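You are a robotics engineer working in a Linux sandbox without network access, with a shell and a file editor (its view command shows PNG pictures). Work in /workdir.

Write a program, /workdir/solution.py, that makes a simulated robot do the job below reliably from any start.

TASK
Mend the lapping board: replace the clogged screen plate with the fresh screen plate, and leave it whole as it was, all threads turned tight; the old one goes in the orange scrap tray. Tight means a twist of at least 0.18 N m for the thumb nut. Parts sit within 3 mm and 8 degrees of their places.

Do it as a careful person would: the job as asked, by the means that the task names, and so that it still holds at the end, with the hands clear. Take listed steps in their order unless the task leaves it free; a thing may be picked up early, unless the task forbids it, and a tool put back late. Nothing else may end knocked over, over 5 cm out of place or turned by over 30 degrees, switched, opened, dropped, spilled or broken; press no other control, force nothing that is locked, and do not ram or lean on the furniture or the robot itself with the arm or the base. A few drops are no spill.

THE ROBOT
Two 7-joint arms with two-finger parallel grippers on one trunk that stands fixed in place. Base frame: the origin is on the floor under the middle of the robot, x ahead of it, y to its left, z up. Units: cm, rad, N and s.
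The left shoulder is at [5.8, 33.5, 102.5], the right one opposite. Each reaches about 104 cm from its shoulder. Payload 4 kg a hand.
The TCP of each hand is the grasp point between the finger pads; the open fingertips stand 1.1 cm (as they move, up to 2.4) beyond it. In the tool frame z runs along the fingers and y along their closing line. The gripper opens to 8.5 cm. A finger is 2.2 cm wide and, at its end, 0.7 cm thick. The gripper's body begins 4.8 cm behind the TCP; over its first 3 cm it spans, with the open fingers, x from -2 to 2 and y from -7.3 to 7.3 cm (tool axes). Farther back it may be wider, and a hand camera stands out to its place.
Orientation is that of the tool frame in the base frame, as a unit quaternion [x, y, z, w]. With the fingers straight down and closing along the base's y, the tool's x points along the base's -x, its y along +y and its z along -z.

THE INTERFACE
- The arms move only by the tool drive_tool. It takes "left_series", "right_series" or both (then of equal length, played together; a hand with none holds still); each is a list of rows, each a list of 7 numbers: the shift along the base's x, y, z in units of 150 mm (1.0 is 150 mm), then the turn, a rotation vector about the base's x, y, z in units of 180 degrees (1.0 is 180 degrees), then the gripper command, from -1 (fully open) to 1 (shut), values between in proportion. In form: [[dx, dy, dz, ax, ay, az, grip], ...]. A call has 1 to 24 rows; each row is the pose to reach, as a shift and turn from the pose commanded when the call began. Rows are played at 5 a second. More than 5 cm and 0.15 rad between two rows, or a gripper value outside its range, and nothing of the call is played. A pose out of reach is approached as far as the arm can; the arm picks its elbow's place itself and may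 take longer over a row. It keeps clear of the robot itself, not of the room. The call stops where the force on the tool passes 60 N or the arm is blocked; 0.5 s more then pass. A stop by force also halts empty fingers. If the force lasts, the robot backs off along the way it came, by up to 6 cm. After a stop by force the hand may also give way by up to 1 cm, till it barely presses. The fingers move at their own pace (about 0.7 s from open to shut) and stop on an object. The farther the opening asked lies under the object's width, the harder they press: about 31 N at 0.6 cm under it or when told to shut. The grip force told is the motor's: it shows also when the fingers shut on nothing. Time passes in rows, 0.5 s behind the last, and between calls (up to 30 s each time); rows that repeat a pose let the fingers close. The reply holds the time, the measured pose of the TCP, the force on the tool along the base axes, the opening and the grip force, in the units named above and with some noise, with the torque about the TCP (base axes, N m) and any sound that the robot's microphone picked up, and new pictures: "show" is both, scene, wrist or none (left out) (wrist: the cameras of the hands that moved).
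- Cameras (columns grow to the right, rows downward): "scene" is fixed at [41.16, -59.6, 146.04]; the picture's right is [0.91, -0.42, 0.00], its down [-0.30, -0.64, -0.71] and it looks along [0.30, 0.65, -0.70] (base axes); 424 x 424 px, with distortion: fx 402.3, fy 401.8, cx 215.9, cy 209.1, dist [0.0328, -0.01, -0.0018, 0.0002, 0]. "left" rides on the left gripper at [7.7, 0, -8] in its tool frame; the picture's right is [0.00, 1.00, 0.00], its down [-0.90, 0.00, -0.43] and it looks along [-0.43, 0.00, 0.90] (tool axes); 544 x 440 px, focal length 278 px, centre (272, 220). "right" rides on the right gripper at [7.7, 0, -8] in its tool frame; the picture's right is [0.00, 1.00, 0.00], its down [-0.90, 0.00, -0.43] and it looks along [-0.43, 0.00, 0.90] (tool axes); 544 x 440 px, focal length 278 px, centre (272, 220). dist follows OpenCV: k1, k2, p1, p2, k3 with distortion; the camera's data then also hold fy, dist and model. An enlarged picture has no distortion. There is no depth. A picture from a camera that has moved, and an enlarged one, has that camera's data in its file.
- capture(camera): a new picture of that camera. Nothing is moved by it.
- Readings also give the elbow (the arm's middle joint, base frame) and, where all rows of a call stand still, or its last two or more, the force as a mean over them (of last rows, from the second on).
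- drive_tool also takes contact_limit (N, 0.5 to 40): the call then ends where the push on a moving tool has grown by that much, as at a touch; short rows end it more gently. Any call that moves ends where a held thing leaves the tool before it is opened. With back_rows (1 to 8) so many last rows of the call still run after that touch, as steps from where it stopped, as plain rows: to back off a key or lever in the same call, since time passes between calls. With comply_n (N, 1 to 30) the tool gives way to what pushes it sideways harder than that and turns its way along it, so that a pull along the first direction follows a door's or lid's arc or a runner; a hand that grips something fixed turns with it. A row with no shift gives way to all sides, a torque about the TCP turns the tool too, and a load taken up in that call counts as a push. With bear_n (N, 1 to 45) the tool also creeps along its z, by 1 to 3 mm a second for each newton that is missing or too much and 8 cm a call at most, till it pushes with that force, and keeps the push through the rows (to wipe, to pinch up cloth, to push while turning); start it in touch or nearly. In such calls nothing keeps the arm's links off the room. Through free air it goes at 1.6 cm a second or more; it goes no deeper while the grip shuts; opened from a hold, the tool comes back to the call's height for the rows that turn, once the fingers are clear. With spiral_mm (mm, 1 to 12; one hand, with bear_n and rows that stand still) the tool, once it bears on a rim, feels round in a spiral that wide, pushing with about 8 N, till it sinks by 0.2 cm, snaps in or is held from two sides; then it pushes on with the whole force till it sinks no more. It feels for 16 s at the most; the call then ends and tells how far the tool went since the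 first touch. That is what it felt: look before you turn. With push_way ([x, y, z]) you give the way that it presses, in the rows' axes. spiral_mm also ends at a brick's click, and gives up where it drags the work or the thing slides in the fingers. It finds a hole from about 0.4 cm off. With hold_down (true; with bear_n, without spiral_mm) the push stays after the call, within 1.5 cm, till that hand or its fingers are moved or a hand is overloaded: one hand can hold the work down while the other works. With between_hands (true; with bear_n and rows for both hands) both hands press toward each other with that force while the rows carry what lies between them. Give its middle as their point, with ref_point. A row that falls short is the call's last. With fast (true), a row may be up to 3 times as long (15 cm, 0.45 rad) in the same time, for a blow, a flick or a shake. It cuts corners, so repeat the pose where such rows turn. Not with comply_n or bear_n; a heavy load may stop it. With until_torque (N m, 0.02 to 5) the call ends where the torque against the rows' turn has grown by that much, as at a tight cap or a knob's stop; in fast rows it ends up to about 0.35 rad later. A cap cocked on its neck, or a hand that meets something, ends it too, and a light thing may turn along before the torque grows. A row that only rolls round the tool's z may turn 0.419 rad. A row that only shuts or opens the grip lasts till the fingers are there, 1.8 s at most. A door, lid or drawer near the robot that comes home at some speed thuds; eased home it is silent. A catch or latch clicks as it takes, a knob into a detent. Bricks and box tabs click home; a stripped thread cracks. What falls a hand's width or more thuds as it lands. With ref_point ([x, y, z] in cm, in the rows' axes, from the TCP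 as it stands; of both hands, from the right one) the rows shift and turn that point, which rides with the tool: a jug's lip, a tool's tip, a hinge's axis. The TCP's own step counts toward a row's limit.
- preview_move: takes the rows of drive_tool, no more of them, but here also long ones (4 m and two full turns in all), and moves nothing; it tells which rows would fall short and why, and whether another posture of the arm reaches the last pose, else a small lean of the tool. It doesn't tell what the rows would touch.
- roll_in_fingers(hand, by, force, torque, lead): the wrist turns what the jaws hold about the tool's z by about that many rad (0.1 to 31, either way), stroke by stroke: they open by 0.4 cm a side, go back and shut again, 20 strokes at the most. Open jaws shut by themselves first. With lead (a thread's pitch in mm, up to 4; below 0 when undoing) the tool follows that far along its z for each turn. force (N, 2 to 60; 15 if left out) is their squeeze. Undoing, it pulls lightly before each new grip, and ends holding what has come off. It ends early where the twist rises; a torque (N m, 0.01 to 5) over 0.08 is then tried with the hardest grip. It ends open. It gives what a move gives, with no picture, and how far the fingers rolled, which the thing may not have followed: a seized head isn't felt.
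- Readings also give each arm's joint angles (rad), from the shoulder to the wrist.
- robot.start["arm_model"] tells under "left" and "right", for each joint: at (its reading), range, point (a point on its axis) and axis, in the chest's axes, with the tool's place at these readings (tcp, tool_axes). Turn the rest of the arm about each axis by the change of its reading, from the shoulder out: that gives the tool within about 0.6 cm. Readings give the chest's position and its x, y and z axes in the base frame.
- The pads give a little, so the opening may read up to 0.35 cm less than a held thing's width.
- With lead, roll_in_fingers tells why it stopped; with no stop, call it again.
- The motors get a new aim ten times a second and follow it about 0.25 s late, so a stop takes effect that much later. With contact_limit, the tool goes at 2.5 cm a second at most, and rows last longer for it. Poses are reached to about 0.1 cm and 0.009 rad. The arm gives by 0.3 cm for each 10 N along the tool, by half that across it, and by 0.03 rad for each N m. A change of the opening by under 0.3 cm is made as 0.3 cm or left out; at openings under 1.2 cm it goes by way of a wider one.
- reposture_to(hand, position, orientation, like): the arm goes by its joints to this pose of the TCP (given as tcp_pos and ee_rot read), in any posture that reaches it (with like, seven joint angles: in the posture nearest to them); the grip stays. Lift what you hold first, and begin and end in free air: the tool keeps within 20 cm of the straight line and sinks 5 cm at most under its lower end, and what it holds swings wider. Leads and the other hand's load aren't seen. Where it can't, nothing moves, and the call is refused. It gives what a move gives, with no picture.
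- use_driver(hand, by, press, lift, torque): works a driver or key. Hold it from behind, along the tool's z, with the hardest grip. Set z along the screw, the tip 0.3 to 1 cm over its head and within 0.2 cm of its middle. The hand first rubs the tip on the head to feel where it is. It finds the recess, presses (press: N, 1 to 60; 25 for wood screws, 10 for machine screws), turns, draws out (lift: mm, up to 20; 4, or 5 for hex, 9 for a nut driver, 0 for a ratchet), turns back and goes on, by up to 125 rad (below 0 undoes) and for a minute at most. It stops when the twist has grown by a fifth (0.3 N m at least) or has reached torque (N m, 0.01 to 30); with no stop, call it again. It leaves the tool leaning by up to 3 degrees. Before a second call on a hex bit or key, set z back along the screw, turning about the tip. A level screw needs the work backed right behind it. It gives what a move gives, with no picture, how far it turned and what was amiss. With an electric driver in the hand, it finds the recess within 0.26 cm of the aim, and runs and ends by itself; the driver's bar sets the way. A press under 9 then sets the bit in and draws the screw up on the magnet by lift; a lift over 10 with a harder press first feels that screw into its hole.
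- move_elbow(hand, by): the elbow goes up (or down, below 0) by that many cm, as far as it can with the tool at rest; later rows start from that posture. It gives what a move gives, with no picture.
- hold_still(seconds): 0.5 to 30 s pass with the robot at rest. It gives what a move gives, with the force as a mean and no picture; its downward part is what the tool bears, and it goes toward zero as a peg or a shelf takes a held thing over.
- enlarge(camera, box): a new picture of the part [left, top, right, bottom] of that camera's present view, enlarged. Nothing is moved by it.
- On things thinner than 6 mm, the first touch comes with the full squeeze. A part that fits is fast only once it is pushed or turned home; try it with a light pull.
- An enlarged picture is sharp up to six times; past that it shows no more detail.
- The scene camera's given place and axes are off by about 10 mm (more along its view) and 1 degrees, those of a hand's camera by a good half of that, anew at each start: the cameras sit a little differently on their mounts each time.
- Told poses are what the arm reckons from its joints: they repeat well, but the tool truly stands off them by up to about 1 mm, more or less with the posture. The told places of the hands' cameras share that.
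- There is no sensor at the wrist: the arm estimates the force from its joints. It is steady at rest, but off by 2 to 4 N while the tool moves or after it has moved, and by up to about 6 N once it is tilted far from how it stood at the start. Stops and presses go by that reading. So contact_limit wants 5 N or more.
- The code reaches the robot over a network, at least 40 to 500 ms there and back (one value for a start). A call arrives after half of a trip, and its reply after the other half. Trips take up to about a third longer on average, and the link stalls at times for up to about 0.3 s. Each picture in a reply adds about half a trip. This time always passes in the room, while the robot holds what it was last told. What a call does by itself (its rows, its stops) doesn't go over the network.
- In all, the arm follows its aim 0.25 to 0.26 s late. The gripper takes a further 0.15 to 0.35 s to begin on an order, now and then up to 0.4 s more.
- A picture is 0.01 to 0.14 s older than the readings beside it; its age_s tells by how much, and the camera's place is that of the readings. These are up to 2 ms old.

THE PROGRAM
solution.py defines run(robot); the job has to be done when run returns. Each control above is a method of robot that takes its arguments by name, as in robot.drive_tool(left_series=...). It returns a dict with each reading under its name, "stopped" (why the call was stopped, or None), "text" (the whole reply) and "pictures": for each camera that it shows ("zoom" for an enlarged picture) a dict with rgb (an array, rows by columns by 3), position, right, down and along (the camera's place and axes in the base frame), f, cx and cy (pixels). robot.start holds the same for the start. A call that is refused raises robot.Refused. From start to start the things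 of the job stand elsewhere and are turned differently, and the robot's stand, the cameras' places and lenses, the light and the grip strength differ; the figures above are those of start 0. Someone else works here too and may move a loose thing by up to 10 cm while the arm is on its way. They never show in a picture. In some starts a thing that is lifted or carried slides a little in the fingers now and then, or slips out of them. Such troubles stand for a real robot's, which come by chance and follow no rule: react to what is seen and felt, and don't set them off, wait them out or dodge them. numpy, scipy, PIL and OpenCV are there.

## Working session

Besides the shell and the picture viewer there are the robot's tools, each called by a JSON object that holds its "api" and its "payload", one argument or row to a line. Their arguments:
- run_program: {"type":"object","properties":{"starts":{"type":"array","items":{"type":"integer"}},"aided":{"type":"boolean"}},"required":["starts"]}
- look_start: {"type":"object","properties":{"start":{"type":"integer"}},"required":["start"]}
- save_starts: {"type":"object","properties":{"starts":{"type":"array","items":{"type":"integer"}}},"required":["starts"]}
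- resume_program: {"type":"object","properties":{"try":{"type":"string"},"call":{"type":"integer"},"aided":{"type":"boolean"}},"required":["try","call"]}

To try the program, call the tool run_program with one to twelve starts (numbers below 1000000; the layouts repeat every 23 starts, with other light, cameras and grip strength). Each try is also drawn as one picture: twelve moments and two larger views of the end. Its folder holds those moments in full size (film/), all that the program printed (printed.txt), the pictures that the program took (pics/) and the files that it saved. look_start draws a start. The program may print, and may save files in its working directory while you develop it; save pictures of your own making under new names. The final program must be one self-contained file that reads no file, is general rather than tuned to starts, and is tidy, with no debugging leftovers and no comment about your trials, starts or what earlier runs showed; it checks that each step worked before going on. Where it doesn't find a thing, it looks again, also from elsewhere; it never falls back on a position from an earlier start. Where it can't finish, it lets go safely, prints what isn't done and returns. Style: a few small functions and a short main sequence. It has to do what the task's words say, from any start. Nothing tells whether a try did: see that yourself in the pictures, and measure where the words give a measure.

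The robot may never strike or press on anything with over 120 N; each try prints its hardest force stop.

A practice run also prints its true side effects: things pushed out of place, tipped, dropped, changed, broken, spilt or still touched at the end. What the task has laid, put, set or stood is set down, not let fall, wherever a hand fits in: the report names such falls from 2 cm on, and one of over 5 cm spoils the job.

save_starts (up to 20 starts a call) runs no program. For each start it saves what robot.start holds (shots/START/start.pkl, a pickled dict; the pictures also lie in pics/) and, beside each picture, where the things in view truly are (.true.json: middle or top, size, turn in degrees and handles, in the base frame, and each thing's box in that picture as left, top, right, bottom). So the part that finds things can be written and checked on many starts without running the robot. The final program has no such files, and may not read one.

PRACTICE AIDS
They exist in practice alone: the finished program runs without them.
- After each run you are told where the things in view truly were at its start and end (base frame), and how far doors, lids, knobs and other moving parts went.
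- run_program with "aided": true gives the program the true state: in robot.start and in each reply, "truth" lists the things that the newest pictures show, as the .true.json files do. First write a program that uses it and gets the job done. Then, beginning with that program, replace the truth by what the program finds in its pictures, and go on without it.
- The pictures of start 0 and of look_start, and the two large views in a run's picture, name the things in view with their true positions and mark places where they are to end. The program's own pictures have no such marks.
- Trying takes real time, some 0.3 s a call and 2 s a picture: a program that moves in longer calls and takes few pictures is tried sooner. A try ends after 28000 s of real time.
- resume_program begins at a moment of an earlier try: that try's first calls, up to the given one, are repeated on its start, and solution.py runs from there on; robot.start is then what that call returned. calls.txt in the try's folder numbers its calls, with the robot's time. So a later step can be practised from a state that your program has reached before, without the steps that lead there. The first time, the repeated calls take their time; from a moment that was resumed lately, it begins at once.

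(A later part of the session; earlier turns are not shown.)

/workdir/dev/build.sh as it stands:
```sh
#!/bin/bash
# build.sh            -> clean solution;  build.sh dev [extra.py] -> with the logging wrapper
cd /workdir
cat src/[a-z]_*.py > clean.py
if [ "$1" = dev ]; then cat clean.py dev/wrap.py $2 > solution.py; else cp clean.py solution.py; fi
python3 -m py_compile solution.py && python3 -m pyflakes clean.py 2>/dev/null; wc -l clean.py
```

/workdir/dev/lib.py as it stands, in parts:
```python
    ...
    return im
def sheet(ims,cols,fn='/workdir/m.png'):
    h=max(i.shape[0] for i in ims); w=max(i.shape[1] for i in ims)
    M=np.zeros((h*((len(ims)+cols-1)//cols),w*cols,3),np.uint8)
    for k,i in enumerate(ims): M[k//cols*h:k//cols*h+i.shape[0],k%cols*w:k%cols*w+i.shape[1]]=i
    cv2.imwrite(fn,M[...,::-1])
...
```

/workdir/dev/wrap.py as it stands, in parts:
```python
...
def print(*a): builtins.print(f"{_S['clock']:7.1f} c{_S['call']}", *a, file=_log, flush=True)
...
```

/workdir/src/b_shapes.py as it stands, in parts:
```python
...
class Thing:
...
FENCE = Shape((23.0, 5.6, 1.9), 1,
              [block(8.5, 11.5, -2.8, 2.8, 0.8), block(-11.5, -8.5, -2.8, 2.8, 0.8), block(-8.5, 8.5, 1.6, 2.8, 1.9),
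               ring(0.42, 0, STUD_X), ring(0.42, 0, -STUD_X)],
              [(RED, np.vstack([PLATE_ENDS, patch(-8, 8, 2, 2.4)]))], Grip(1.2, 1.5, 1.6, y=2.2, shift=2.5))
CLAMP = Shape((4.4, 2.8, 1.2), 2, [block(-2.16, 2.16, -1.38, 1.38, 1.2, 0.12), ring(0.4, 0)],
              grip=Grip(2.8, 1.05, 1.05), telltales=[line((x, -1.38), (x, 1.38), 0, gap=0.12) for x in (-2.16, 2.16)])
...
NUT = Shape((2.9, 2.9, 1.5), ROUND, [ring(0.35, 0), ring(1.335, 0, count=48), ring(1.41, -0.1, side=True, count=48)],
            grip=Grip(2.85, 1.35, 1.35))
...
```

{"api": "run_program", "payload": {
  "starts": [169,174,175,176,177,178,179,180,181,182]
}}

```text
start 169: the program ran to its end; ended at 1369 s after 523 calls; force stops 0; side effects: none; picture: runs/026_start169/film.png
truly, at the start (base frame, cm): lapping board middle [58.8, 6.4, 77.5], turned -94.0 degrees; fresh screen plate middle [63.9, 25.3, 75.6], turned -3.0 degrees; guide fence middle [58.8, 6.4, 78.0], turned -94.0 degrees; screen clamp middle [59.5, 16.4, 77.6], turned -94.0 degrees; nylon collar middle [59.5, 16.4, 79.4], turned -94.0 degrees; screen clamp middle [58.1, -3.6, 77.6], turned -94.0 degrees; nylon collar middle [58.1, -3.6, 79.4], turned -94.0 degrees; thumb nut middle [59.5, 16.4, 80.5], turned -94.0 degrees; thumb nut middle [58.1, -3.6, 80.5], turned -94.0 degrees; clogged screen plate middle [58.8, 6.4, 76.6], turned -94.0 degrees; orange scrap tray top [69.5, -20.0, 74.4], turned -90.0 degrees; plate rest middle [63.9, 25.3, 74.6], turned -93.0 degrees; scrap tray middle [69.5, -20.0, 75.4], turned -90.0 degrees; wax band pattern middle [64.9, -38.7, 76.3], turned -90.0 degrees; wax signet pattern middle [69.5, -38.7, 76.4], turned -90.0 degrees; wax band pattern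 middle [64.9, -42.9, 76.3], turned -90.0 degrees
truly, at the end (base frame, cm): lapping board middle [58.8, 6.4, 77.5], turned -94.0 degrees; fresh screen plate middle [58.8, 6.3, 76.6], turned -94.0 degrees; guide fence middle [58.9, 6.3, 78.0], turned -94.0 degrees; screen clamp middle [59.5, 16.4, 77.6], turned -93.0 degrees; nylon collar middle [59.5, 16.4, 79.4], turned -86.0 degrees; screen clamp middle [58.1, -3.7, 77.6], turned -94.0 degrees; nylon collar middle [58.1, -3.5, 79.4], turned -90.0 degrees; thumb nut middle [59.5, 16.4, 80.5], turned -32.0 degrees; thumb nut middle [58.1, -3.6, 80.5], turned 43.0 degrees; clogged screen plate middle [69.2, -20.1, 74.8], turned 180.0 degrees; orange scrap tray top [69.5, -20.0, 74.4], turned -90.0 degrees; plate rest middle [64.0, 25.4, 74.6], turned -93.0 degrees; pattern block middle [69.5, -45.0, 74.8], turned -90.0 degrees; wax bezel pattern middle [74.1, -38.7, 76.6], turned -90.0 degrees; scrap tray middle [69.5, -20.0, 75.4], turned -90.0 degrees
The board is mended.

start 174: the program ran to its end; ended at 1037 s after 470 calls; force stops 0; side effects: none; picture: runs/026_start174/film.png
truly, at the start (base frame, cm): lapping board middle [68.8, 30.5, 77.5], turned -80.0 degrees; fresh screen plate middle [70.4, 49.4, 75.6], turned 9.0 degrees; guide fence middle [68.8, 30.5, 78.0], turned -80.0 degrees; screen clamp middle [67.1, 40.4, 77.6], turned -80.0 degrees; nylon collar middle [67.1, 40.4, 79.4], turned -80.0 degrees; screen clamp middle [70.6, 20.7, 77.6], turned -80.0 degrees; nylon collar middle [70.6, 20.7, 79.4], turned -80.0 degrees; thumb nut middle [67.1, 40.4, 80.5], turned -80.0 degrees; thumb nut middle [70.6, 20.7, 80.5], turned -80.0 degrees; clogged screen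 plate middle [68.8, 30.5, 76.6], turned -80.0 degrees; orange scrap tray top [69.5, -10.0, 74.4], turned -90.0 degrees; plate rest middle [70.4, 49.4, 74.6], turned -81.0 degrees; scrap tray middle [69.5, -10.0, 75.4], turned -90.0 degrees
truly, at the end (base frame, cm): lapping board middle [68.8, 30.5, 77.5], turned -80.0 degrees; fresh screen plate middle [68.9, 30.5, 76.6], turned -80.0 degrees; guide fence middle [68.8, 30.5, 78.0], turned -80.0 degrees; screen clamp middle [67.1, 40.4, 77.6], turned -80.0 degrees; nylon collar middle [67.0, 40.4, 79.4], turned -87.0 degrees; screen clamp middle [70.7, 20.6, 77.6], turned -80.0 degrees; nylon collar middle [70.6, 20.7, 79.4], turned -89.0 degrees; thumb nut middle [67.1, 40.4, 80.5], turned 57.0 degrees; thumb nut middle [70.6, 20.7, 80.5], turned 59.0 degrees; clogged screen plate middle [69.4, -10.2, 74.8], turned 0.0 degrees; orange scrap tray top [69.5, -10.0, 74.4], turned -90.0 degrees; wax band pattern middle [64.9, -28.7, 76.3], turned -90.0 degrees; pattern block middle [69.5, -35.0, 74.8], turned -90.0 degrees; wax signet pattern middle [69.5, -28.7, 76.4], turned -90.0 degrees; plate rest middle [70.5, 49.4, 74.6], turned -81.0 degrees; wax bezel pattern middle [74.1, -28.7, 76.6], turned -90.0 degrees
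The board is mended.

start 175: the program ran to its end; ended at 1223 s after 541 calls; force stops 0; side effects: none; picture: runs/026_start175/film.png
truly, at the start (base frame, cm): lapping board middle [69.9, 1.9, 77.5], turned -85.0 degrees; fresh screen plate middle [65.4, 28.6, 75.6], turned 5.0 degrees; guide fence middle [69.9, 1.9, 78.0], turned -85.0 degrees; screen clamp middle [68.9, 11.9, 77.6], turned -85.0 degrees; nylon collar middle [68.9, 11.9, 79.4], turned -85.0 degrees; screen clamp middle [70.8, -8.1, 77.6], turned -85.0 degrees; nylon collar middle [70.8, -8.1, 79.4], turned -85.0 degrees; thumb nut middle [68.9, 11.9, 80.5], turned -85.0 degrees; thumb nut middle [70.8, -8.1, 80.5], turned -85.0 degrees; clogged screen plate middle [69.9, 1.9, 76.6], turned -85.0 degrees; orange scrap tray top [69.5, -20.0, 74.4], turned -90.0 degrees; wax band pattern middle [64.9, -38.7, 76.3], turned -90.0 degrees; plate rest middle [65.4, 28.6, 74.6], turned -85.0 degrees; wax band pattern middle [64.9, -42.9, 76.3], turned -90.0 degrees; wax signet pattern middle [69.5, -38.7, 76.4], turned -90.0 degrees; scrap tray middle [69.5, -20.0, 75.4], turned -90.0 degrees
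truly, at the end (base frame, cm): lapping board middle [69.8, 1.9, 77.5], turned -85.0 degrees; fresh screen plate middle [69.9, 1.8, 76.6], turned -85.0 degrees; guide fence middle [69.9, 1.8, 78.0], turned -85.0 degrees; screen clamp middle [68.9, 11.9, 77.6], turned -85.0 degrees; nylon collar middle [69.0, 11.8, 79.4], turned -91.0 degrees; screen clamp middle [70.7, -8.1, 77.6], turned -85.0 degrees; nylon collar middle [70.8, -8.1, 79.4], turned -98.0 degrees; thumb nut middle [68.9, 11.9, 80.5], turned 25.0 degrees; thumb nut middle [70.7, -8.1, 80.5], turned 65.0 degrees; clogged screen plate middle [69.5, -20.0, 74.8], turned 180.0 degrees; orange scrap tray top [69.5, -20.0, 74.4], turned -90.0 degrees; wax band pattern middle [64.9, -42.9, 76.3], turned -90.0 degrees; wax band pattern middle [64.9, -38.7, 76.3], turned -90.0 degrees; wax signet pattern middle [69.5, -42.9, 76.4], turned -90.0 degrees; wax signet pattern middle [69.5, -38.7, 76.4], turned -90.0 degrees; wax signet pattern middle [69.5, -47.1, 76.4], turned -90.0 degrees
Trying again: the fingers have not got the nylon collar.
Trying again: the nylon collar was not where it was expected.
The board is mended.

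start 176: the program ran to its end; ended at 1313 s after 558 calls; force stops 0; side effects: none; picture: runs/026_start176/film.png
truly, at the start (base frame, cm): lapping board middle [66.9, 9.7, 77.5], turned -108.0 degrees; fresh screen plate middle [73.4, 36.0, 75.6], turned -18.0 degrees; guide fence middle [66.9, 9.7, 78.0], turned -108.0 degrees; screen clamp middle [70.0, 19.2, 77.6], turned -108.0 degrees; nylon collar middle [70.0, 19.2, 79.4], turned -108.0 degrees; screen clamp middle [63.7, 0.2, 77.6], turned -108.0 degrees; nylon collar middle [63.7, 0.2, 79.4], turned -108.0 degrees; thumb nut middle [70.0, 19.2, 80.5], turned -108.0 degrees; thumb nut middle [63.7, 0.2, 80.5], turned -108.0 degrees; clogged screen plate middle [66.9, 9.7, 76.6], turned -108.0 degrees; orange scrap tray top [74.5, -15.0, 74.4], turned -90.0 degrees; plate rest middle [73.4, 36.0, 74.6], turned -108.0 degrees; scrap tray middle [74.5, -15.0, 75.4], turned -90.0 degrees; wax band pattern middle [69.9, -33.7, 76.3], turned -90.0 degrees; wax signet pattern middle [74.5, -33.7, 76.4], turned -90.0 degrees; wax band pattern middle [69.9, -37.9, 76.3], turned -90.0 degrees
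truly, at the end (base frame, cm): lapping board middle [66.9, 9.7, 77.5], turned -108.0 degrees; fresh screen plate middle [66.8, 9.7, 76.6], turned -108.0 degrees; guide fence middle [66.9, 9.7, 78.0], turned -108.0 degrees; screen clamp middle [70.0, 19.3, 77.6], turned -108.0 degrees; nylon collar middle [69.9, 19.2, 79.4], turned -108.0 degrees; screen clamp middle [63.7, 0.2, 77.6], turned -109.0 degrees; nylon collar middle [63.8, 0.2, 79.4], turned -109.0 degrees; thumb nut middle [70.0, 19.2, 80.5], turned -13.0 degrees; thumb nut middle [63.8, 0.2, 80.5], turned -14.0 degrees; clogged screen plate middle [74.4, -15.4, 74.8], turned -179.0 degrees; orange scrap tray top [74.7, -15.4, 74.4], turned -89.0 degrees; wax band pattern middle [69.9, -37.9, 76.3], turned -90.0 degrees; wax band pattern middle [69.9, -33.7, 76.3], turned -90.0 degrees; wax signet pattern middle [74.5, -42.1, 76.4], turned -90.0 degrees; wax signet pattern middle [74.5, -37.9, 76.4], turned -90.0 degrees; wax signet pattern middle [74.5, -46.3, 76.4], turned -90.0 degrees
Trying again: the thumb nut has left the fingers.
Trying again: the fingers have not got the screen clamp.
Trying again: the screen clamp was not where it was expected.
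Trying again: the guide fence has left the fingers.
The board is mended.

start 177: the program ran to its end; ended at 1388 s after 723 calls; force stops 0; side effects: none; picture: runs/026_start177/film.png
truly, at the start (base frame, cm): lapping board middle [72.7, 6.8, 77.5], turned -98.0 degrees; fresh screen plate middle [74.3, 33.8, 75.6], turned -8.0 degrees; guide fence middle [72.7, 6.8, 78.0], turned -98.0 degrees; screen clamp middle [74.0, 16.7, 77.6], turned -98.0 degrees; nylon collar middle [74.0, 16.7, 79.4], turned -98.0 degrees; screen clamp middle [71.4, -3.1, 77.6], turned -98.0 degrees; nylon collar middle [71.4, -3.1, 79.4], turned -98.0 degrees; thumb nut middle [74.0, 16.7, 80.5], turned -98.0 degrees; thumb nut middle [71.4, -3.1, 80.5], turned -98.0 degrees; clogged screen plate middle [72.7, 6.8, 76.6], turned -98.0 degrees; orange scrap tray top [69.5, -20.0, 74.4], turned -90.0 degrees; wax band pattern middle [64.9, -38.7, 76.3], turned -90.0 degrees; scrap tray middle [69.5, -20.0, 75.4], turned -90.0 degrees; wax signet pattern middle [69.5, -38.7, 76.4], turned -90.0 degrees; wax band pattern middle [64.9, -42.9, 76.3], turned -90.0 degrees; wax signet pattern middle [69.5, -42.9, 76.4], turned -90.0 degrees
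truly, at the end (base frame, cm): lapping board middle [71.6, 6.7, 77.5], turned -103.0 degrees; fresh screen plate middle [71.7, 6.7, 76.6], turned -103.0 degrees; guide fence middle [71.2, 5.8, 80.5], turned -116.0 degrees; screen clamp middle [73.8, 16.5, 77.6], turned -103.0 degrees; nylon collar middle [59.5, 26.0, 74.4], turned -98.0 degrees; screen clamp middle [69.4, -3.1, 77.6], turned -103.0 degrees; nylon collar middle [68.5, -10.0, 74.4], turned -104.0 degrees; thumb nut middle [67.5, 25.0, 74.7], turned 25.0 degrees; thumb nut middle [60.5, -8.0, 74.7], turned 80.0 degrees; clogged screen plate middle [69.4, -20.2, 74.8], turned 179.0 degrees; orange scrap tray top [69.6, -20.0, 74.4], turned -90.0 degrees; wax band pattern middle [64.9, -42.9, 76.3], turned -90.0 degrees; wax band pattern middle [64.9, -38.7, 76.3], turned -90.0 degrees; wax band pattern middle [64.9, -47.1, 76.3], turned -90.0 degrees; wax band pattern middle [64.9, -51.3, 76.3], turned -90.0 degrees; wax signet pattern middle [69.5, -42.9, 76.4], turned -90.0 degrees
Trying again: the screen clamp stopped short of its place.
Trying again: the guide fence has left the fingers.
Trying again: the guide fence was not where it was expected.
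Trying again: the fingers met something above the guide fence.
Trying again: the guide fence was not where it was expected.
Trying again: the fingers met something above the guide fence.
Trying again: the fingers met something above the guide fence.
Trying again: the guide fence was not where it was expected.
Trying again: the fingers met something above the guide fence.
Not finished: a guide fence is not on the board. Not on the board: guide fence, nylon collar, thumb nut, nylon collar, thumb nut.

start 178: the program ran to its end; ended at 1288 s after 528 calls; force stops 0; side effects: none; picture: runs/026_start178/film.png
truly, at the start (base frame, cm): lapping board middle [70.9, 9.2, 77.5], turned -97.0 degrees; fresh screen plate middle [68.4, 28.1, 75.6], turned -9.0 degrees; guide fence middle [70.9, 9.2, 78.0], turned -97.0 degrees; screen clamp middle [72.1, 19.1, 77.6], turned -97.0 degrees; nylon collar middle [72.1, 19.1, 79.4], turned -97.0 degrees; screen clamp middle [69.6, -0.8, 77.6], turned -97.0 degrees; nylon collar middle [69.6, -0.8, 79.4], turned -97.0 degrees; thumb nut middle [72.1, 19.1, 80.5], turned -97.0 degrees; thumb nut middle [69.6, -0.8, 80.5], turned -97.0 degrees; clogged screen plate middle [70.9, 9.2, 76.6], turned -97.0 degrees; orange scrap tray top [69.5, -15.0, 74.4], turned -90.0 degrees; scrap tray middle [69.5, -15.0, 75.4], turned -90.0 degrees; wax band pattern middle [64.9, -33.7, 76.3], turned -90.0 degrees; wax signet pattern middle [69.5, -33.7, 76.4], turned -90.0 degrees; wax band pattern middle [64.9, -37.9, 76.3], turned -90.0 degrees; plate rest middle [68.4, 28.1, 74.6], turned -99.0 degrees
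truly, at the end (base frame, cm): lapping board middle [70.2, 9.1, 77.5], turned -100.0 degrees; fresh screen plate middle [70.3, 9.0, 76.6], turned 80.0 degrees; guide fence middle [70.3, 9.0, 78.0], turned -100.0 degrees; screen clamp middle [72.0, 19.0, 77.6], turned -101.0 degrees; nylon collar middle [72.1, 18.9, 79.4], turned -71.0 degrees; screen clamp middle [68.4, -0.8, 77.6], turned -100.0 degrees; nylon collar middle [68.5, -0.8, 79.4], turned -96.0 degrees; thumb nut middle [72.0, 18.9, 80.5], turned 46.0 degrees; thumb nut middle [68.4, -0.8, 80.5], turned -10.0 degrees; clogged screen plate middle [69.3, -15.6, 74.8], turned 1.0 degrees; orange scrap tray top [69.7, -15.7, 74.4], turned -89.0 degrees; wax band pattern middle [64.9, -42.1, 76.3], turned -90.0 degrees; wax band pattern middle [64.9, -37.9, 76.3], turned -90.0 degrees; wax band pattern middle [64.9, -46.3, 76.3], turned -90.0 degrees; wax band pattern middle [64.9, -33.7, 76.3], turned -90.0 degrees; wax signet pattern middle [69.5, -42.1, 76.4], turned -90.0 degrees
The board is mended.

start 179: the program ran to its end; ended at 1057 s after 569 calls; force stops 0; side effects: none; picture: runs/026_start179/film.png
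truly, at the start (base frame, cm): lapping board middle [69.2, 2.2, 77.5], turned -105.0 degrees; fresh screen plate middle [74.2, 28.8, 75.6], turned -15.0 degrees; guide fence middle [69.2, 2.2, 78.0], turned -105.0 degrees; screen clamp middle [71.8, 11.9, 77.6], turned -105.0 degrees; nylon collar middle [71.8, 11.9, 79.4], turned -105.0 degrees; screen clamp middle [66.6, -7.5, 77.6], turned -105.0 degrees; nylon collar middle [66.6, -7.5, 79.4], turned -105.0 degrees; thumb nut middle [71.8, 11.9, 80.5], turned -105.0 degrees; thumb nut middle [66.6, -7.5, 80.5], turned -105.0 degrees; clogged screen plate middle [69.2, 2.2, 76.6], turned -105.0 degrees; orange scrap tray top [69.5, -20.0, 74.4], turned -90.0 degrees; wax band pattern middle [64.9, -38.7, 76.3], turned -90.0 degrees; wax band pattern middle [64.9, -42.9, 76.3], turned -90.0 degrees; wax signet pattern middle [69.5, -38.7, 76.4], turned -90.0 degrees; wax signet pattern middle [69.5, -42.9, 76.4], turned -90.0 degrees; wax band pattern middle [64.9, -47.1, 76.3], turned -90.0 degrees
truly, at the end (base frame, cm): 
Trying again: the clogged screen plate has left the fingers.
Trying again: the fingers have not got the thumb nut.
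Trying again: the thumb nut was not where it was expected.
Trying again: the thumb nut has left the fingers.
Trying again: the thumb nut found nothing to stand on.
Trying again: the thumb nut found nothing to stand on.
Trying again: the thumb nut found nothing to stand on.
Trying again: the thumb nut found nothing to stand on.
Trying again: the thumb nut found nothing to stand on.
Not finished: a thumb nut is not on the board. Not on the board: thumb nut, nylon collar, thumb nut.

start 180: the program ran to its end; ended at 1193 s after 504 calls; force stops 0; side effects: none; picture: runs/026_start180/film.png
truly, at the start (base frame, cm): lapping board middle [62.7, 5.6, 77.5], turned -109.0 degrees; fresh screen plate middle [69.3, 31.9, 75.6], turned -19.0 degrees; guide fence middle [62.7, 5.6, 78.0], turned -109.0 degrees; screen clamp middle [65.8, 15.1, 77.6], turned -109.0 degrees; nylon collar middle [65.8, 15.1, 79.4], turned -109.0 degrees; screen clamp middle [59.5, -3.9, 77.6], turned -109.0 degrees; nylon collar middle [59.5, -3.9, 79.4], turned -109.0 degrees; thumb nut middle [65.8, 15.1, 80.5], turned -109.0 degrees; thumb nut middle [59.5, -3.9, 80.5], turned -109.0 degrees; clogged screen plate middle [62.7, 5.6, 76.6], turned -109.0 degrees; orange scrap tray top [69.5, -20.0, 74.4], turned -90.0 degrees; scrap tray middle [69.5, -20.0, 75.4], turned -90.0 degrees; wax band pattern middle [64.9, -38.7, 76.3], turned -90.0 degrees; plate rest middle [69.3, 31.9, 74.6], turned -109.0 degrees; wax signet pattern middle [69.5, -38.7, 76.4], turned -90.0 degrees; wax band pattern middle [64.9, -42.9, 76.3], turned -90.0 degrees
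truly, at the end (base frame, cm): lapping board middle [62.7, 5.6, 77.5], turned -109.0 degrees; fresh screen plate middle [62.6, 5.6, 76.6], turned -108.0 degrees; guide fence middle [62.7, 5.6, 78.0], turned -108.0 degrees; screen clamp middle [65.8, 15.2, 77.6], turned -108.0 degrees; nylon collar middle [65.9, 15.1, 79.4], turned -109.0 degrees; screen clamp middle [59.5, -3.9, 77.6], turned -108.0 degrees; nylon collar middle [59.5, -3.8, 79.4], turned -137.0 degrees; thumb nut middle [65.8, 15.1, 80.5], turned -18.0 degrees; thumb nut middle [59.5, -3.9, 80.5], turned 51.0 degrees; clogged screen plate middle [69.5, -19.9, 74.8], turned 0.0 degrees; orange scrap tray top [69.5, -20.0, 74.4], turned -90.0 degrees; wax band pattern middle [64.9, -38.7, 76.3], turned -90.0 degrees; wax signet pattern middle [69.5, -42.9, 76.4], turned -90.0 degrees; wax signet pattern middle [69.5, -38.7, 76.4], turned -90.0 degrees; wax signet pattern middle [69.5, -47.1, 76.4], turned -90.0 degrees; pattern block middle [69.5, -45.0, 74.8], turned -90.0 degrees
The board is mended.

start 181: the program ran to its end; ended at 2076 s after 1315 calls; force stops 0; side effects: none; picture: runs/026_start181/film.png
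truly, at the start (base frame, cm): lapping board middle [67.8, -8.6, 77.5], turned -92.0 degrees; fresh screen plate middle [66.7, 18.4, 75.6], turned -2.0 degrees; guide fence middle [67.8, -8.6, 78.0], turned -92.0 degrees; screen clamp middle [68.1, 1.4, 77.6], turned -92.0 degrees; nylon collar middle [68.1, 1.4, 79.4], turned -92.0 degrees; screen clamp middle [67.4, -18.6, 77.6], turned -92.0 degrees; nylon collar middle [67.4, -18.6, 79.4], turned -92.0 degrees; thumb nut middle [68.1, 1.4, 80.5], turned -92.0 degrees; thumb nut middle [67.4, -18.6, 80.5], turned -92.0 degrees; clogged screen plate middle [67.8, -8.6, 76.6], turned -92.0 degrees; orange scrap tray top [69.5, -30.0, 74.4], turned -90.0 degrees; plate rest middle [66.7, 18.4, 74.6], turned -92.0 degrees; wax band pattern middle [64.9, -48.7, 76.3], turned -90.0 degrees; scrap tray middle [69.5, -30.0, 75.4], turned -90.0 degrees; wax band pattern middle [64.9, -52.9, 76.3], turned -90.0 degrees; wax signet pattern middle [69.5, -48.7, 76.4], turned -90.0 degrees
truly, at the end (base frame, cm): lapping board middle [67.4, -8.3, 77.5], turned -90.0 degrees; fresh screen plate middle [67.3, -8.1, 79.1], turned 90.0 degrees; guide fence middle [56.6, -8.5, 74.5], turned 90.0 degrees; screen clamp middle [72.9, 11.0, 74.6], turned -90.0 degrees; nylon collar middle [66.6, 10.0, 74.4], turned -104.0 degrees; screen clamp middle [53.4, 9.5, 74.6], turned -90.0 degrees; nylon collar middle [58.0, -43.0, 74.4], turned -84.0 degrees; thumb nut middle [60.4, 9.5, 74.7], turned 13.0 degrees; clogged screen plate middle [69.3, -30.2, 74.8], turned -180.0 degrees; wax band pattern middle [64.9, -52.9, 76.3], turned -90.0 degrees; wax band pattern middle [64.9, -57.1, 76.3], turned -90.0 degrees; wax band pattern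 middle [64.9, -61.3, 76.3], turned -90.0 degrees; scrap tray middle [69.5, -30.0, 75.4], turned -90.0 degrees; pattern block middle [69.5, -55.0, 74.8], turned -90.0 degrees; plate rest middle [66.8, 18.5, 74.6], turned -92.0 degrees
Trying again: the clogged screen plate has left the fingers.
Trying again: the fresh screen plate stopped short of its place.
Trying again: the fresh screen plate would not come up.
Trying again: the fresh screen plate was not where it was expected.
Trying again: the fresh screen plate would not come up.
Trying again: the fingers have not got the fresh screen plate.
Trying again: the fresh screen plate lies amiss in the fingers.
Trying again: the screen clamp was not where it was expected.
Trying again: the screen clamp stopped short of its place.
Trying again: the screen clamp stopped short of its place.
Trying again: the screen clamp stopped short of its place.
Trying again: the screen clamp stopped short of its place.
Trying again: the screen clamp stopped short of its place.
Trying again: the screen clamp stopped short of its place.
Trying again: the screen clamp stopped short of its place.
Not finished: a screen clamp is not on the board. Not on the board: screen clamp, screen clamp, guide fence, nylon collar, thumb nut, nylon collar, thumb nut.

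start 182: the program ran to its end; ended at 1237 s after 535 calls; force stops 0; side effects: none; picture: runs/026_start182/film.png
truly, at the start (base frame, cm): lapping board middle [69.0, 9.7, 77.5], turned -85.0 degrees; fresh screen plate middle [64.5, 36.4, 75.6], turned 5.0 degrees; guide fence middle [69.0, 9.7, 78.0], turned -85.0 degrees; screen clamp middle [68.1, 19.7, 77.6], turned -85.0 degrees; nylon collar middle [68.1, 19.7, 79.4], turned -85.0 degrees; screen clamp middle [70.0, -0.3, 77.6], turned -85.0 degrees; nylon collar middle [70.0, -0.3, 79.4], turned -85.0 degrees; thumb nut middle [68.1, 19.7, 80.5], turned -85.0 degrees; thumb nut middle [70.0, -0.3, 80.5], turned -85.0 degrees; clogged screen plate middle [69.0, 9.7, 76.6], turned -85.0 degrees; orange scrap tray top [69.5, -20.0, 74.4], turned -90.0 degrees; plate rest middle [64.5, 36.4, 74.6], turned -85.0 degrees; scrap tray middle [69.5, -20.0, 75.4], turned -90.0 degrees
truly, at the end (base frame, cm): lapping board middle [67.9, 9.4, 77.5], turned -90.0 degrees; fresh screen plate middle [67.9, 9.4, 76.6], turned -90.0 degrees; guide fence middle [67.9, 9.3, 78.0], turned -90.0 degrees; screen clamp middle [67.9, 19.5, 77.6], turned -90.0 degrees; nylon collar middle [67.8, 19.4, 79.4], turned -119.0 degrees; screen clamp middle [67.9, -0.6, 77.6], turned -90.0 degrees; nylon collar middle [67.9, -0.5, 79.4], turned -90.0 degrees; thumb nut middle [67.9, 19.4, 80.5], turned 62.0 degrees; thumb nut middle [67.9, -0.6, 80.5], turned 6.0 degrees; clogged screen plate middle [69.4, -20.0, 74.8], turned 180.0 degrees; orange scrap tray top [69.6, -20.0, 74.4], turned -90.0 degrees; plate rest middle [64.5, 36.5, 74.6], turned -84.0 degrees; wax signet pattern middle [69.5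, -38.7, 76.4], turned -90.0 degrees; pattern block middle [69.5, -45.0, 74.8], turned -90.0 degrees; wax bezel pattern middle [74.1, -38.7, 76.6], turned -90.0 degrees; scrap tray middle [69.6, -20.0, 75.4], turned -90.0 degrees
The board is mended.
```

```bash
cd /workdir; cp -r src src_026; for s in 177 179 181; do ls runs/026_start$s/pics | wc -l; done; ls runs/026_start179/pics | tail -12; ls runs/026_start179; sed -n '400,569p' runs/026_start179/calls.txt | awk '{printf "%s:%s:%s ", $1,$2,substr($4,1,3)}'
```

```text
378
300
278
598_zoom.json
598_zoom.png
599_zoom.json
599_zoom.png
600_zoom.json
600_zoom.png
602_zoom.json
602_zoom.png
610_zoom.json
610_zoom.png
619_zoom.json
619_zoom.png
calls.txt
film
film.png
pics
printed.txt
solution.py
400:812.2:dri 401:813.9:dri 402:816.1:dri 403:817.3:dri 404:818.5:dri 405:820.0:dri 406:820.1:enl 407:820.4:enl 408:822.1:dri 409:822.2:enl 410:823.7:dri 411:825.1:dri 412:826.3:dri 413:827.5:dri 414:832.3:dri 415:833.7:dri 416:834.9:dri 417:836.6:dri 418:839.4:dri 419:839.5:enl 420:841.8:dri 421:841.9:cap 422:844.0:dri 423:844.0:enl 424:845.7:dri 425:845.8:enl 426:850.6:dri 427:850.8:enl 428:852.3:dri 429:853.5:dri 430:854.7:dri 431:855.9:dri 432:860.7:dri 433:862.6:dri 434:862.7:enl 435:867.8:dri 436:869.0:dri 437:870.2:dri 438:871.9:dri 439:872.0:cap 440:874.1:dri 441:874.2:enl 442:875.9:dri 443:876.0:enl 444:881.2:dri 445:881.3:enl 446:883.5:dri 447:883.6:cap 448:885.9:dri 449:886.0:enl 450:888.5:dri 451:888.6:cap 452:890.7:dri 453:890.8:enl 454:892.5:dri 455:892.6:enl 456:897.2:dri 457:900.2:dri 458:903.6:dri 459:903.7:cap 460:906.1:dri 461:906.2:enl 462:907.9:dri 463:908.0:enl 464:913.0:dri 465:915.9:dri 466:919.0:dri 467:919.1:enl 468:920.7:dri 469:921.9:dri 470:923.1:dri 471:924.3:dri 472:929.1:dri 473:931.0:dri 474:931.1:enl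 475:936.4:dri 476:938.4:dri 477:938.5:enl 478:938.9:enl 479:939.1:enl 480:940.7:dri 481:940.8:enl 482:942.3:dri 483:944.3:dri 484:946.5:dri 485:948.0:dri 486:948.1:enl 487:948.4:enl 488:948.6:enl 489:950.1:dri 490:950.2:enl 491:951.8:dri 492:953.0:dri 493:954.2:dri 494:955.4:dri 495:957.5:dri 496:959.5:dri 497:961.1:dri 498:961.2:enl 499:962.7:dri 500:963.9:dri 501:965.1:dri 502:966.3:dri 503:970.4:dri 504:973.0:dri 505:974.2:dri 506:975.6:dri 507:977.2:dri 508:978.6:dri 509:978.7:enl 510:980.1:dri 511:980.2:enl 512:981.8:dri 513:983.0:dri 514:984.2:dri 515:985.4:dri 516:990.2:dri 517:991.6:dri 518:991.7:enl 519:996.7:dri 520:998.1:dri 521:998.2:enl 522:998.5:enl 523:998.8:enl 524:1000.3:dri 525:1000.4:enl 526:1002.0:dri 527:1003.2:dri 528:1004.4:dri 529:1005.6:dri 530:1007.8:dri 531:1008.6:dri 532:1010.7:dri 533:1012.1:dri 534:1012.2:enl 535:1012.5:enl 536:1012.7:enl 537:1014.2:dri 538:1014.3:enl 539:1015.8:dri 540:1017.0:dri 541:1018.2:dri 542:1020.5:dri 543:1021.3:dri 544:1023.3:dri 545:1024.8:dri 546:1024.9:enl 547:1025.1:enl 548:1025.3:enl 549:1026.9:dri 550:1027.0:enl 551:1028.5:dri 552:1029.7:dri 553:1031.0:dri 554:1032.2:dri 555:1034.2:dri 556:1036.2:dri 557:1037.9:dri 558:1038.0:enl 559:1039.5:dri 560:1040.7:dri 561:1041.9:dri 562:1043.1:dri 563:1048.5:dri 564:1049.8:dri 565:1051.4:dri 566:1052.8:dri 567:1052.9:enl 568:1054.6:dri 569:1056.8:dri 
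```

View /workdir/runs/026_start179/film.png

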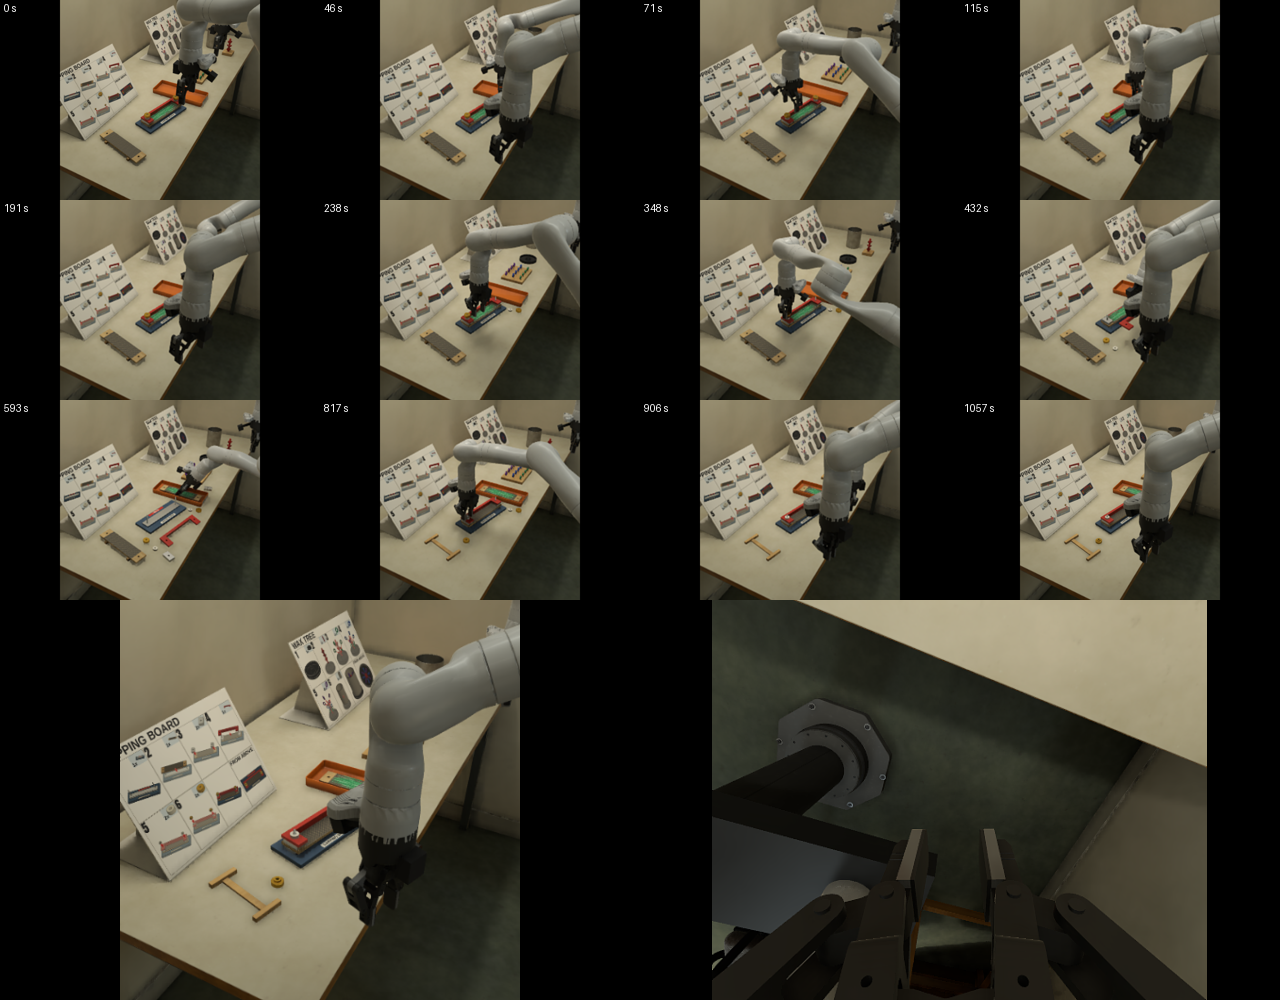

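```bash
cd /workdir && cat > dev/pics.py <<'E'
# pics.py RUN cols scale n n n ... : sheet of the program's own pictures (by position from the end if negative)
import sys,glob,cv2,numpy as np
run,cols,sc=sys.argv[1],int(sys.argv[2]),float(sys.argv[3]); fs=sorted(glob.glob(f'/workdir/runs/{run}/pics/*.png'),key=lambda f:int(f.split('/')[-1].split('_')[0]))
ims=[]
for a in sys.argv[4:]:
    f=fs[int(a)] if a[0]=='-' else next(f for f in fs if int(f.split('/')[-1].split('_')[0])==int(a))
    im=cv2.resize(cv2.imread(f),(int(544*sc),int(440*sc)),interpolation=cv2.INTER_AREA); cv2.putText(im,f.split('/')[-1][:-4],(3,14),0,.5,(255,0,255),1); ims.append(im)
ims+=[ims[0]*0]*(-len(ims)%cols)
cv2.imwrite('/workdir/m.png',np.vstack([np.hstack(ims[i:i+cols]) for i in range(0,len(ims),cols)]))
E
python3 dev/pics.py 026_start179 6 0.5 $(seq -46 -23)
```

```text
(no output)
```

View /workdir/m.png

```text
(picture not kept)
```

```bash
cd /workdir; python3 dev/pics.py 026_start177 6 0.5 $(seq -96 -79); cp m.png m1.png; python3 - <<'E'
import glob,os
fs=sorted(int(os.path.basename(f).split('_')[0]) for f in glob.glob('/workdir/runs/026_start181/pics/*.png')); print(fs)
E
grep -c . runs/026_start181/calls.txt; grep -E "enlarge|capture" runs/026_start181/calls.txt | awk '{printf "%s:%d ", $1,$2}' | cut -c1-900
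```

```text
[0, 0, 0, 4, 8, 10, 13, 18, 21, 23, 26, 28, 34, 36, 39, 41, 44, 49, 50, 81, 86, 96, 98, 99, 106, 109, 120, 124, 125, 156, 160, 170, 172, 173, 177, 180, 190, 194, 195, 200, 204, 214, 216, 217, 224, 228, 235, 237, 238, 243, 247, 256, 258, 259, 264, 269, 271, 273, 275, 281, 284, 286, 295, 296, 299, 306, 309, 311, 360, 362, 364, 366, 369, 370, 377, 385, 396, 398, 400, 404, 405, 412, 419, 423, 426, 428, 440, 441, 443, 450, 453, 454, 455, 457, 537, 538, 543, 545, 547, 549, 554, 557, 558, 559, 561, 667, 675, 677, 684, 687, 688, 689, 691, 802, 803, 804, 806, 914, 915, 916, 918, 1029, 1038, 1040, 1047, 1051, 1052, 1053, 1055, 1160, 1161, 1162, 1164, 1261, 1262, 1263, 1265, 1372, 1379]
1315
3:7 6:15 8:17 10:19 14:38 16:40 18:44 20:47 22:51 26:60 28:62 30:66 32:70 34:74 38:82 39:82 59:185 63:194 72:209 74:212 75:212 81:221 84:226 93:242 97:249 98:249 122:373 126:382 135:397 137:399 138:400 142:405 145:410 154:425 158:434 159:435 163:441 167:453 176:468 178:472 179:472 186:482 189:489 196:502 198:504 199:504 204:513 207:519 216:534 218:537 219:538 223:546 228:558 230:561 232:563 234:570 239:579 242:585 244:589 253:607 254:607 256:611 263:624 266:632 268:636 315:698 317:702 319:705 321:707 323:715 324:715 331:726 339:744 349:764 351:767 353:769 357:781 358:781 365:793 371:805 375:813 378:821 380:825 391:842 392:842 394:846 401:858 404:866 405:866 406:867 408:869 486:971 487:971 491:980 493:983 495:985 497:990 502:999 505:1004 506:1004 507:1004 509:1006 613:1143 620:1156 622:1158 629:1171 632:1178 633:1178 634:1178 636:1180 745:1325 746:1326 747:1326 749:1328 855:1467 856:1468 
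```

View /workdir/m1.png

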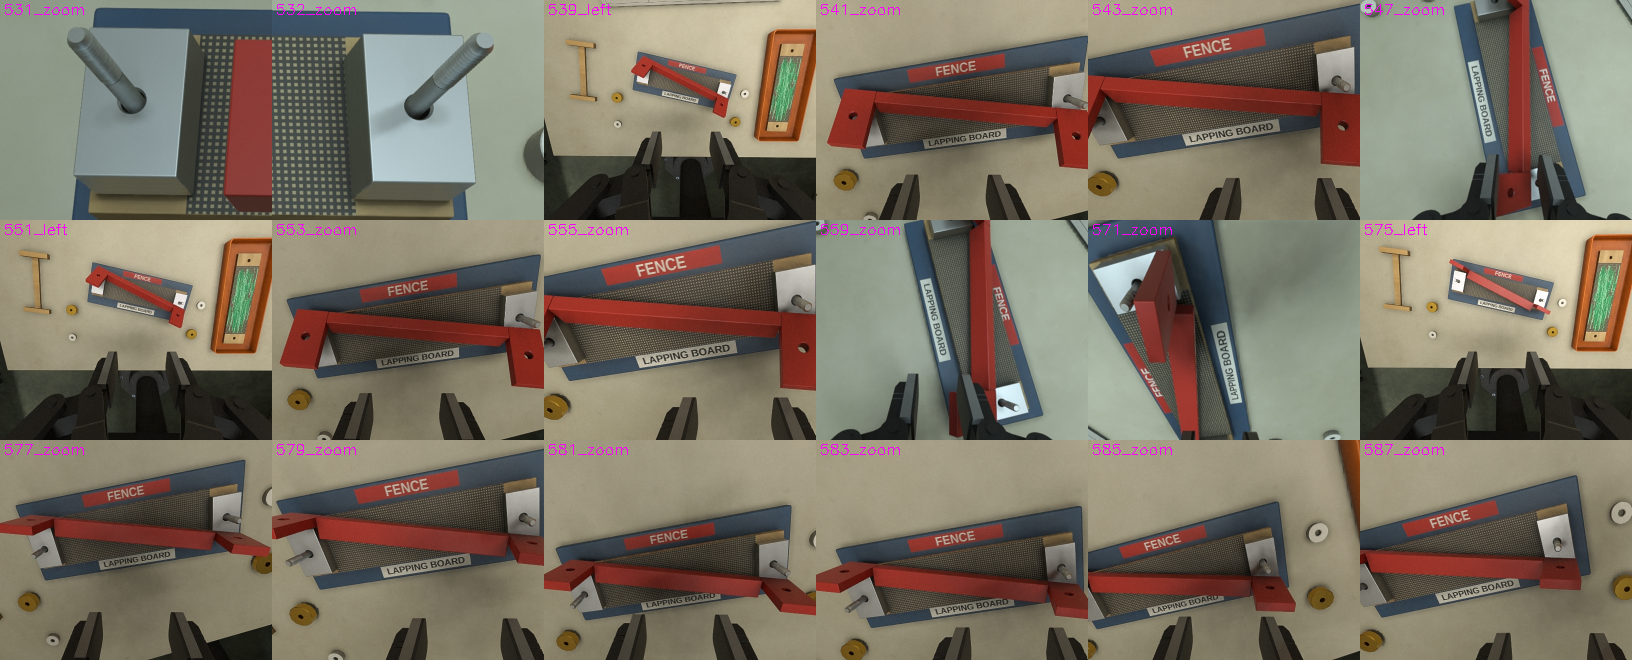

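```bash
cd /workdir; python3 dev/pics.py 026_start181 6 0.5 296 299 306 309 311 360 362 364 366 369 370 377 385 396 398 400 404 405; sed -n '266,315p' runs/026_start181/calls.txt | awk '{printf "%s:%s ", $1,$2}'
```

```text
266:632.0 267:636.1 268:636.3 269:637.8 270:639.8 271:640.9 272:642.2 273:643.5 274:644.8 275:646.1 276:648.1 277:649.6 278:650.9 279:652.1 280:653.4 281:654.6 282:656.0 283:657.3 284:658.6 285:659.9 286:661.1 287:662.4 288:663.8 289:665.0 290:666.3 291:667.5 292:668.8 293:670.2 294:671.4 295:672.6 296:673.9 297:675.1 298:676.4 299:677.6 300:678.9 301:680.2 302:681.5 303:682.7 304:684.0 305:685.2 306:686.5 307:687.8 308:689.1 309:690.8 310:692.1 311:693.0 312:694.5 313:695.7 314:697.8 315:698.0 
```

View /workdir/m.png

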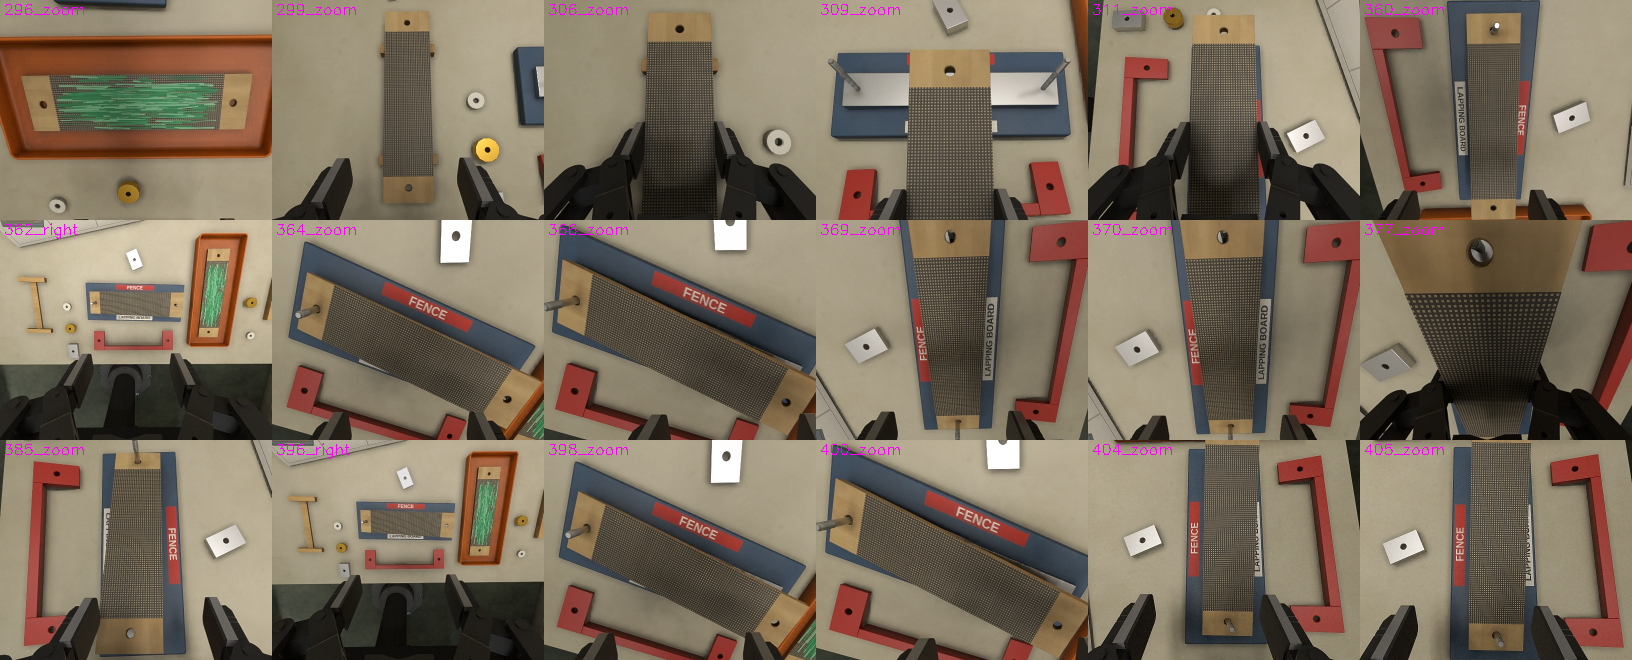

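```bash
cd /workdir
dev/build.sh dev
```

```text
1249 clean.py
```

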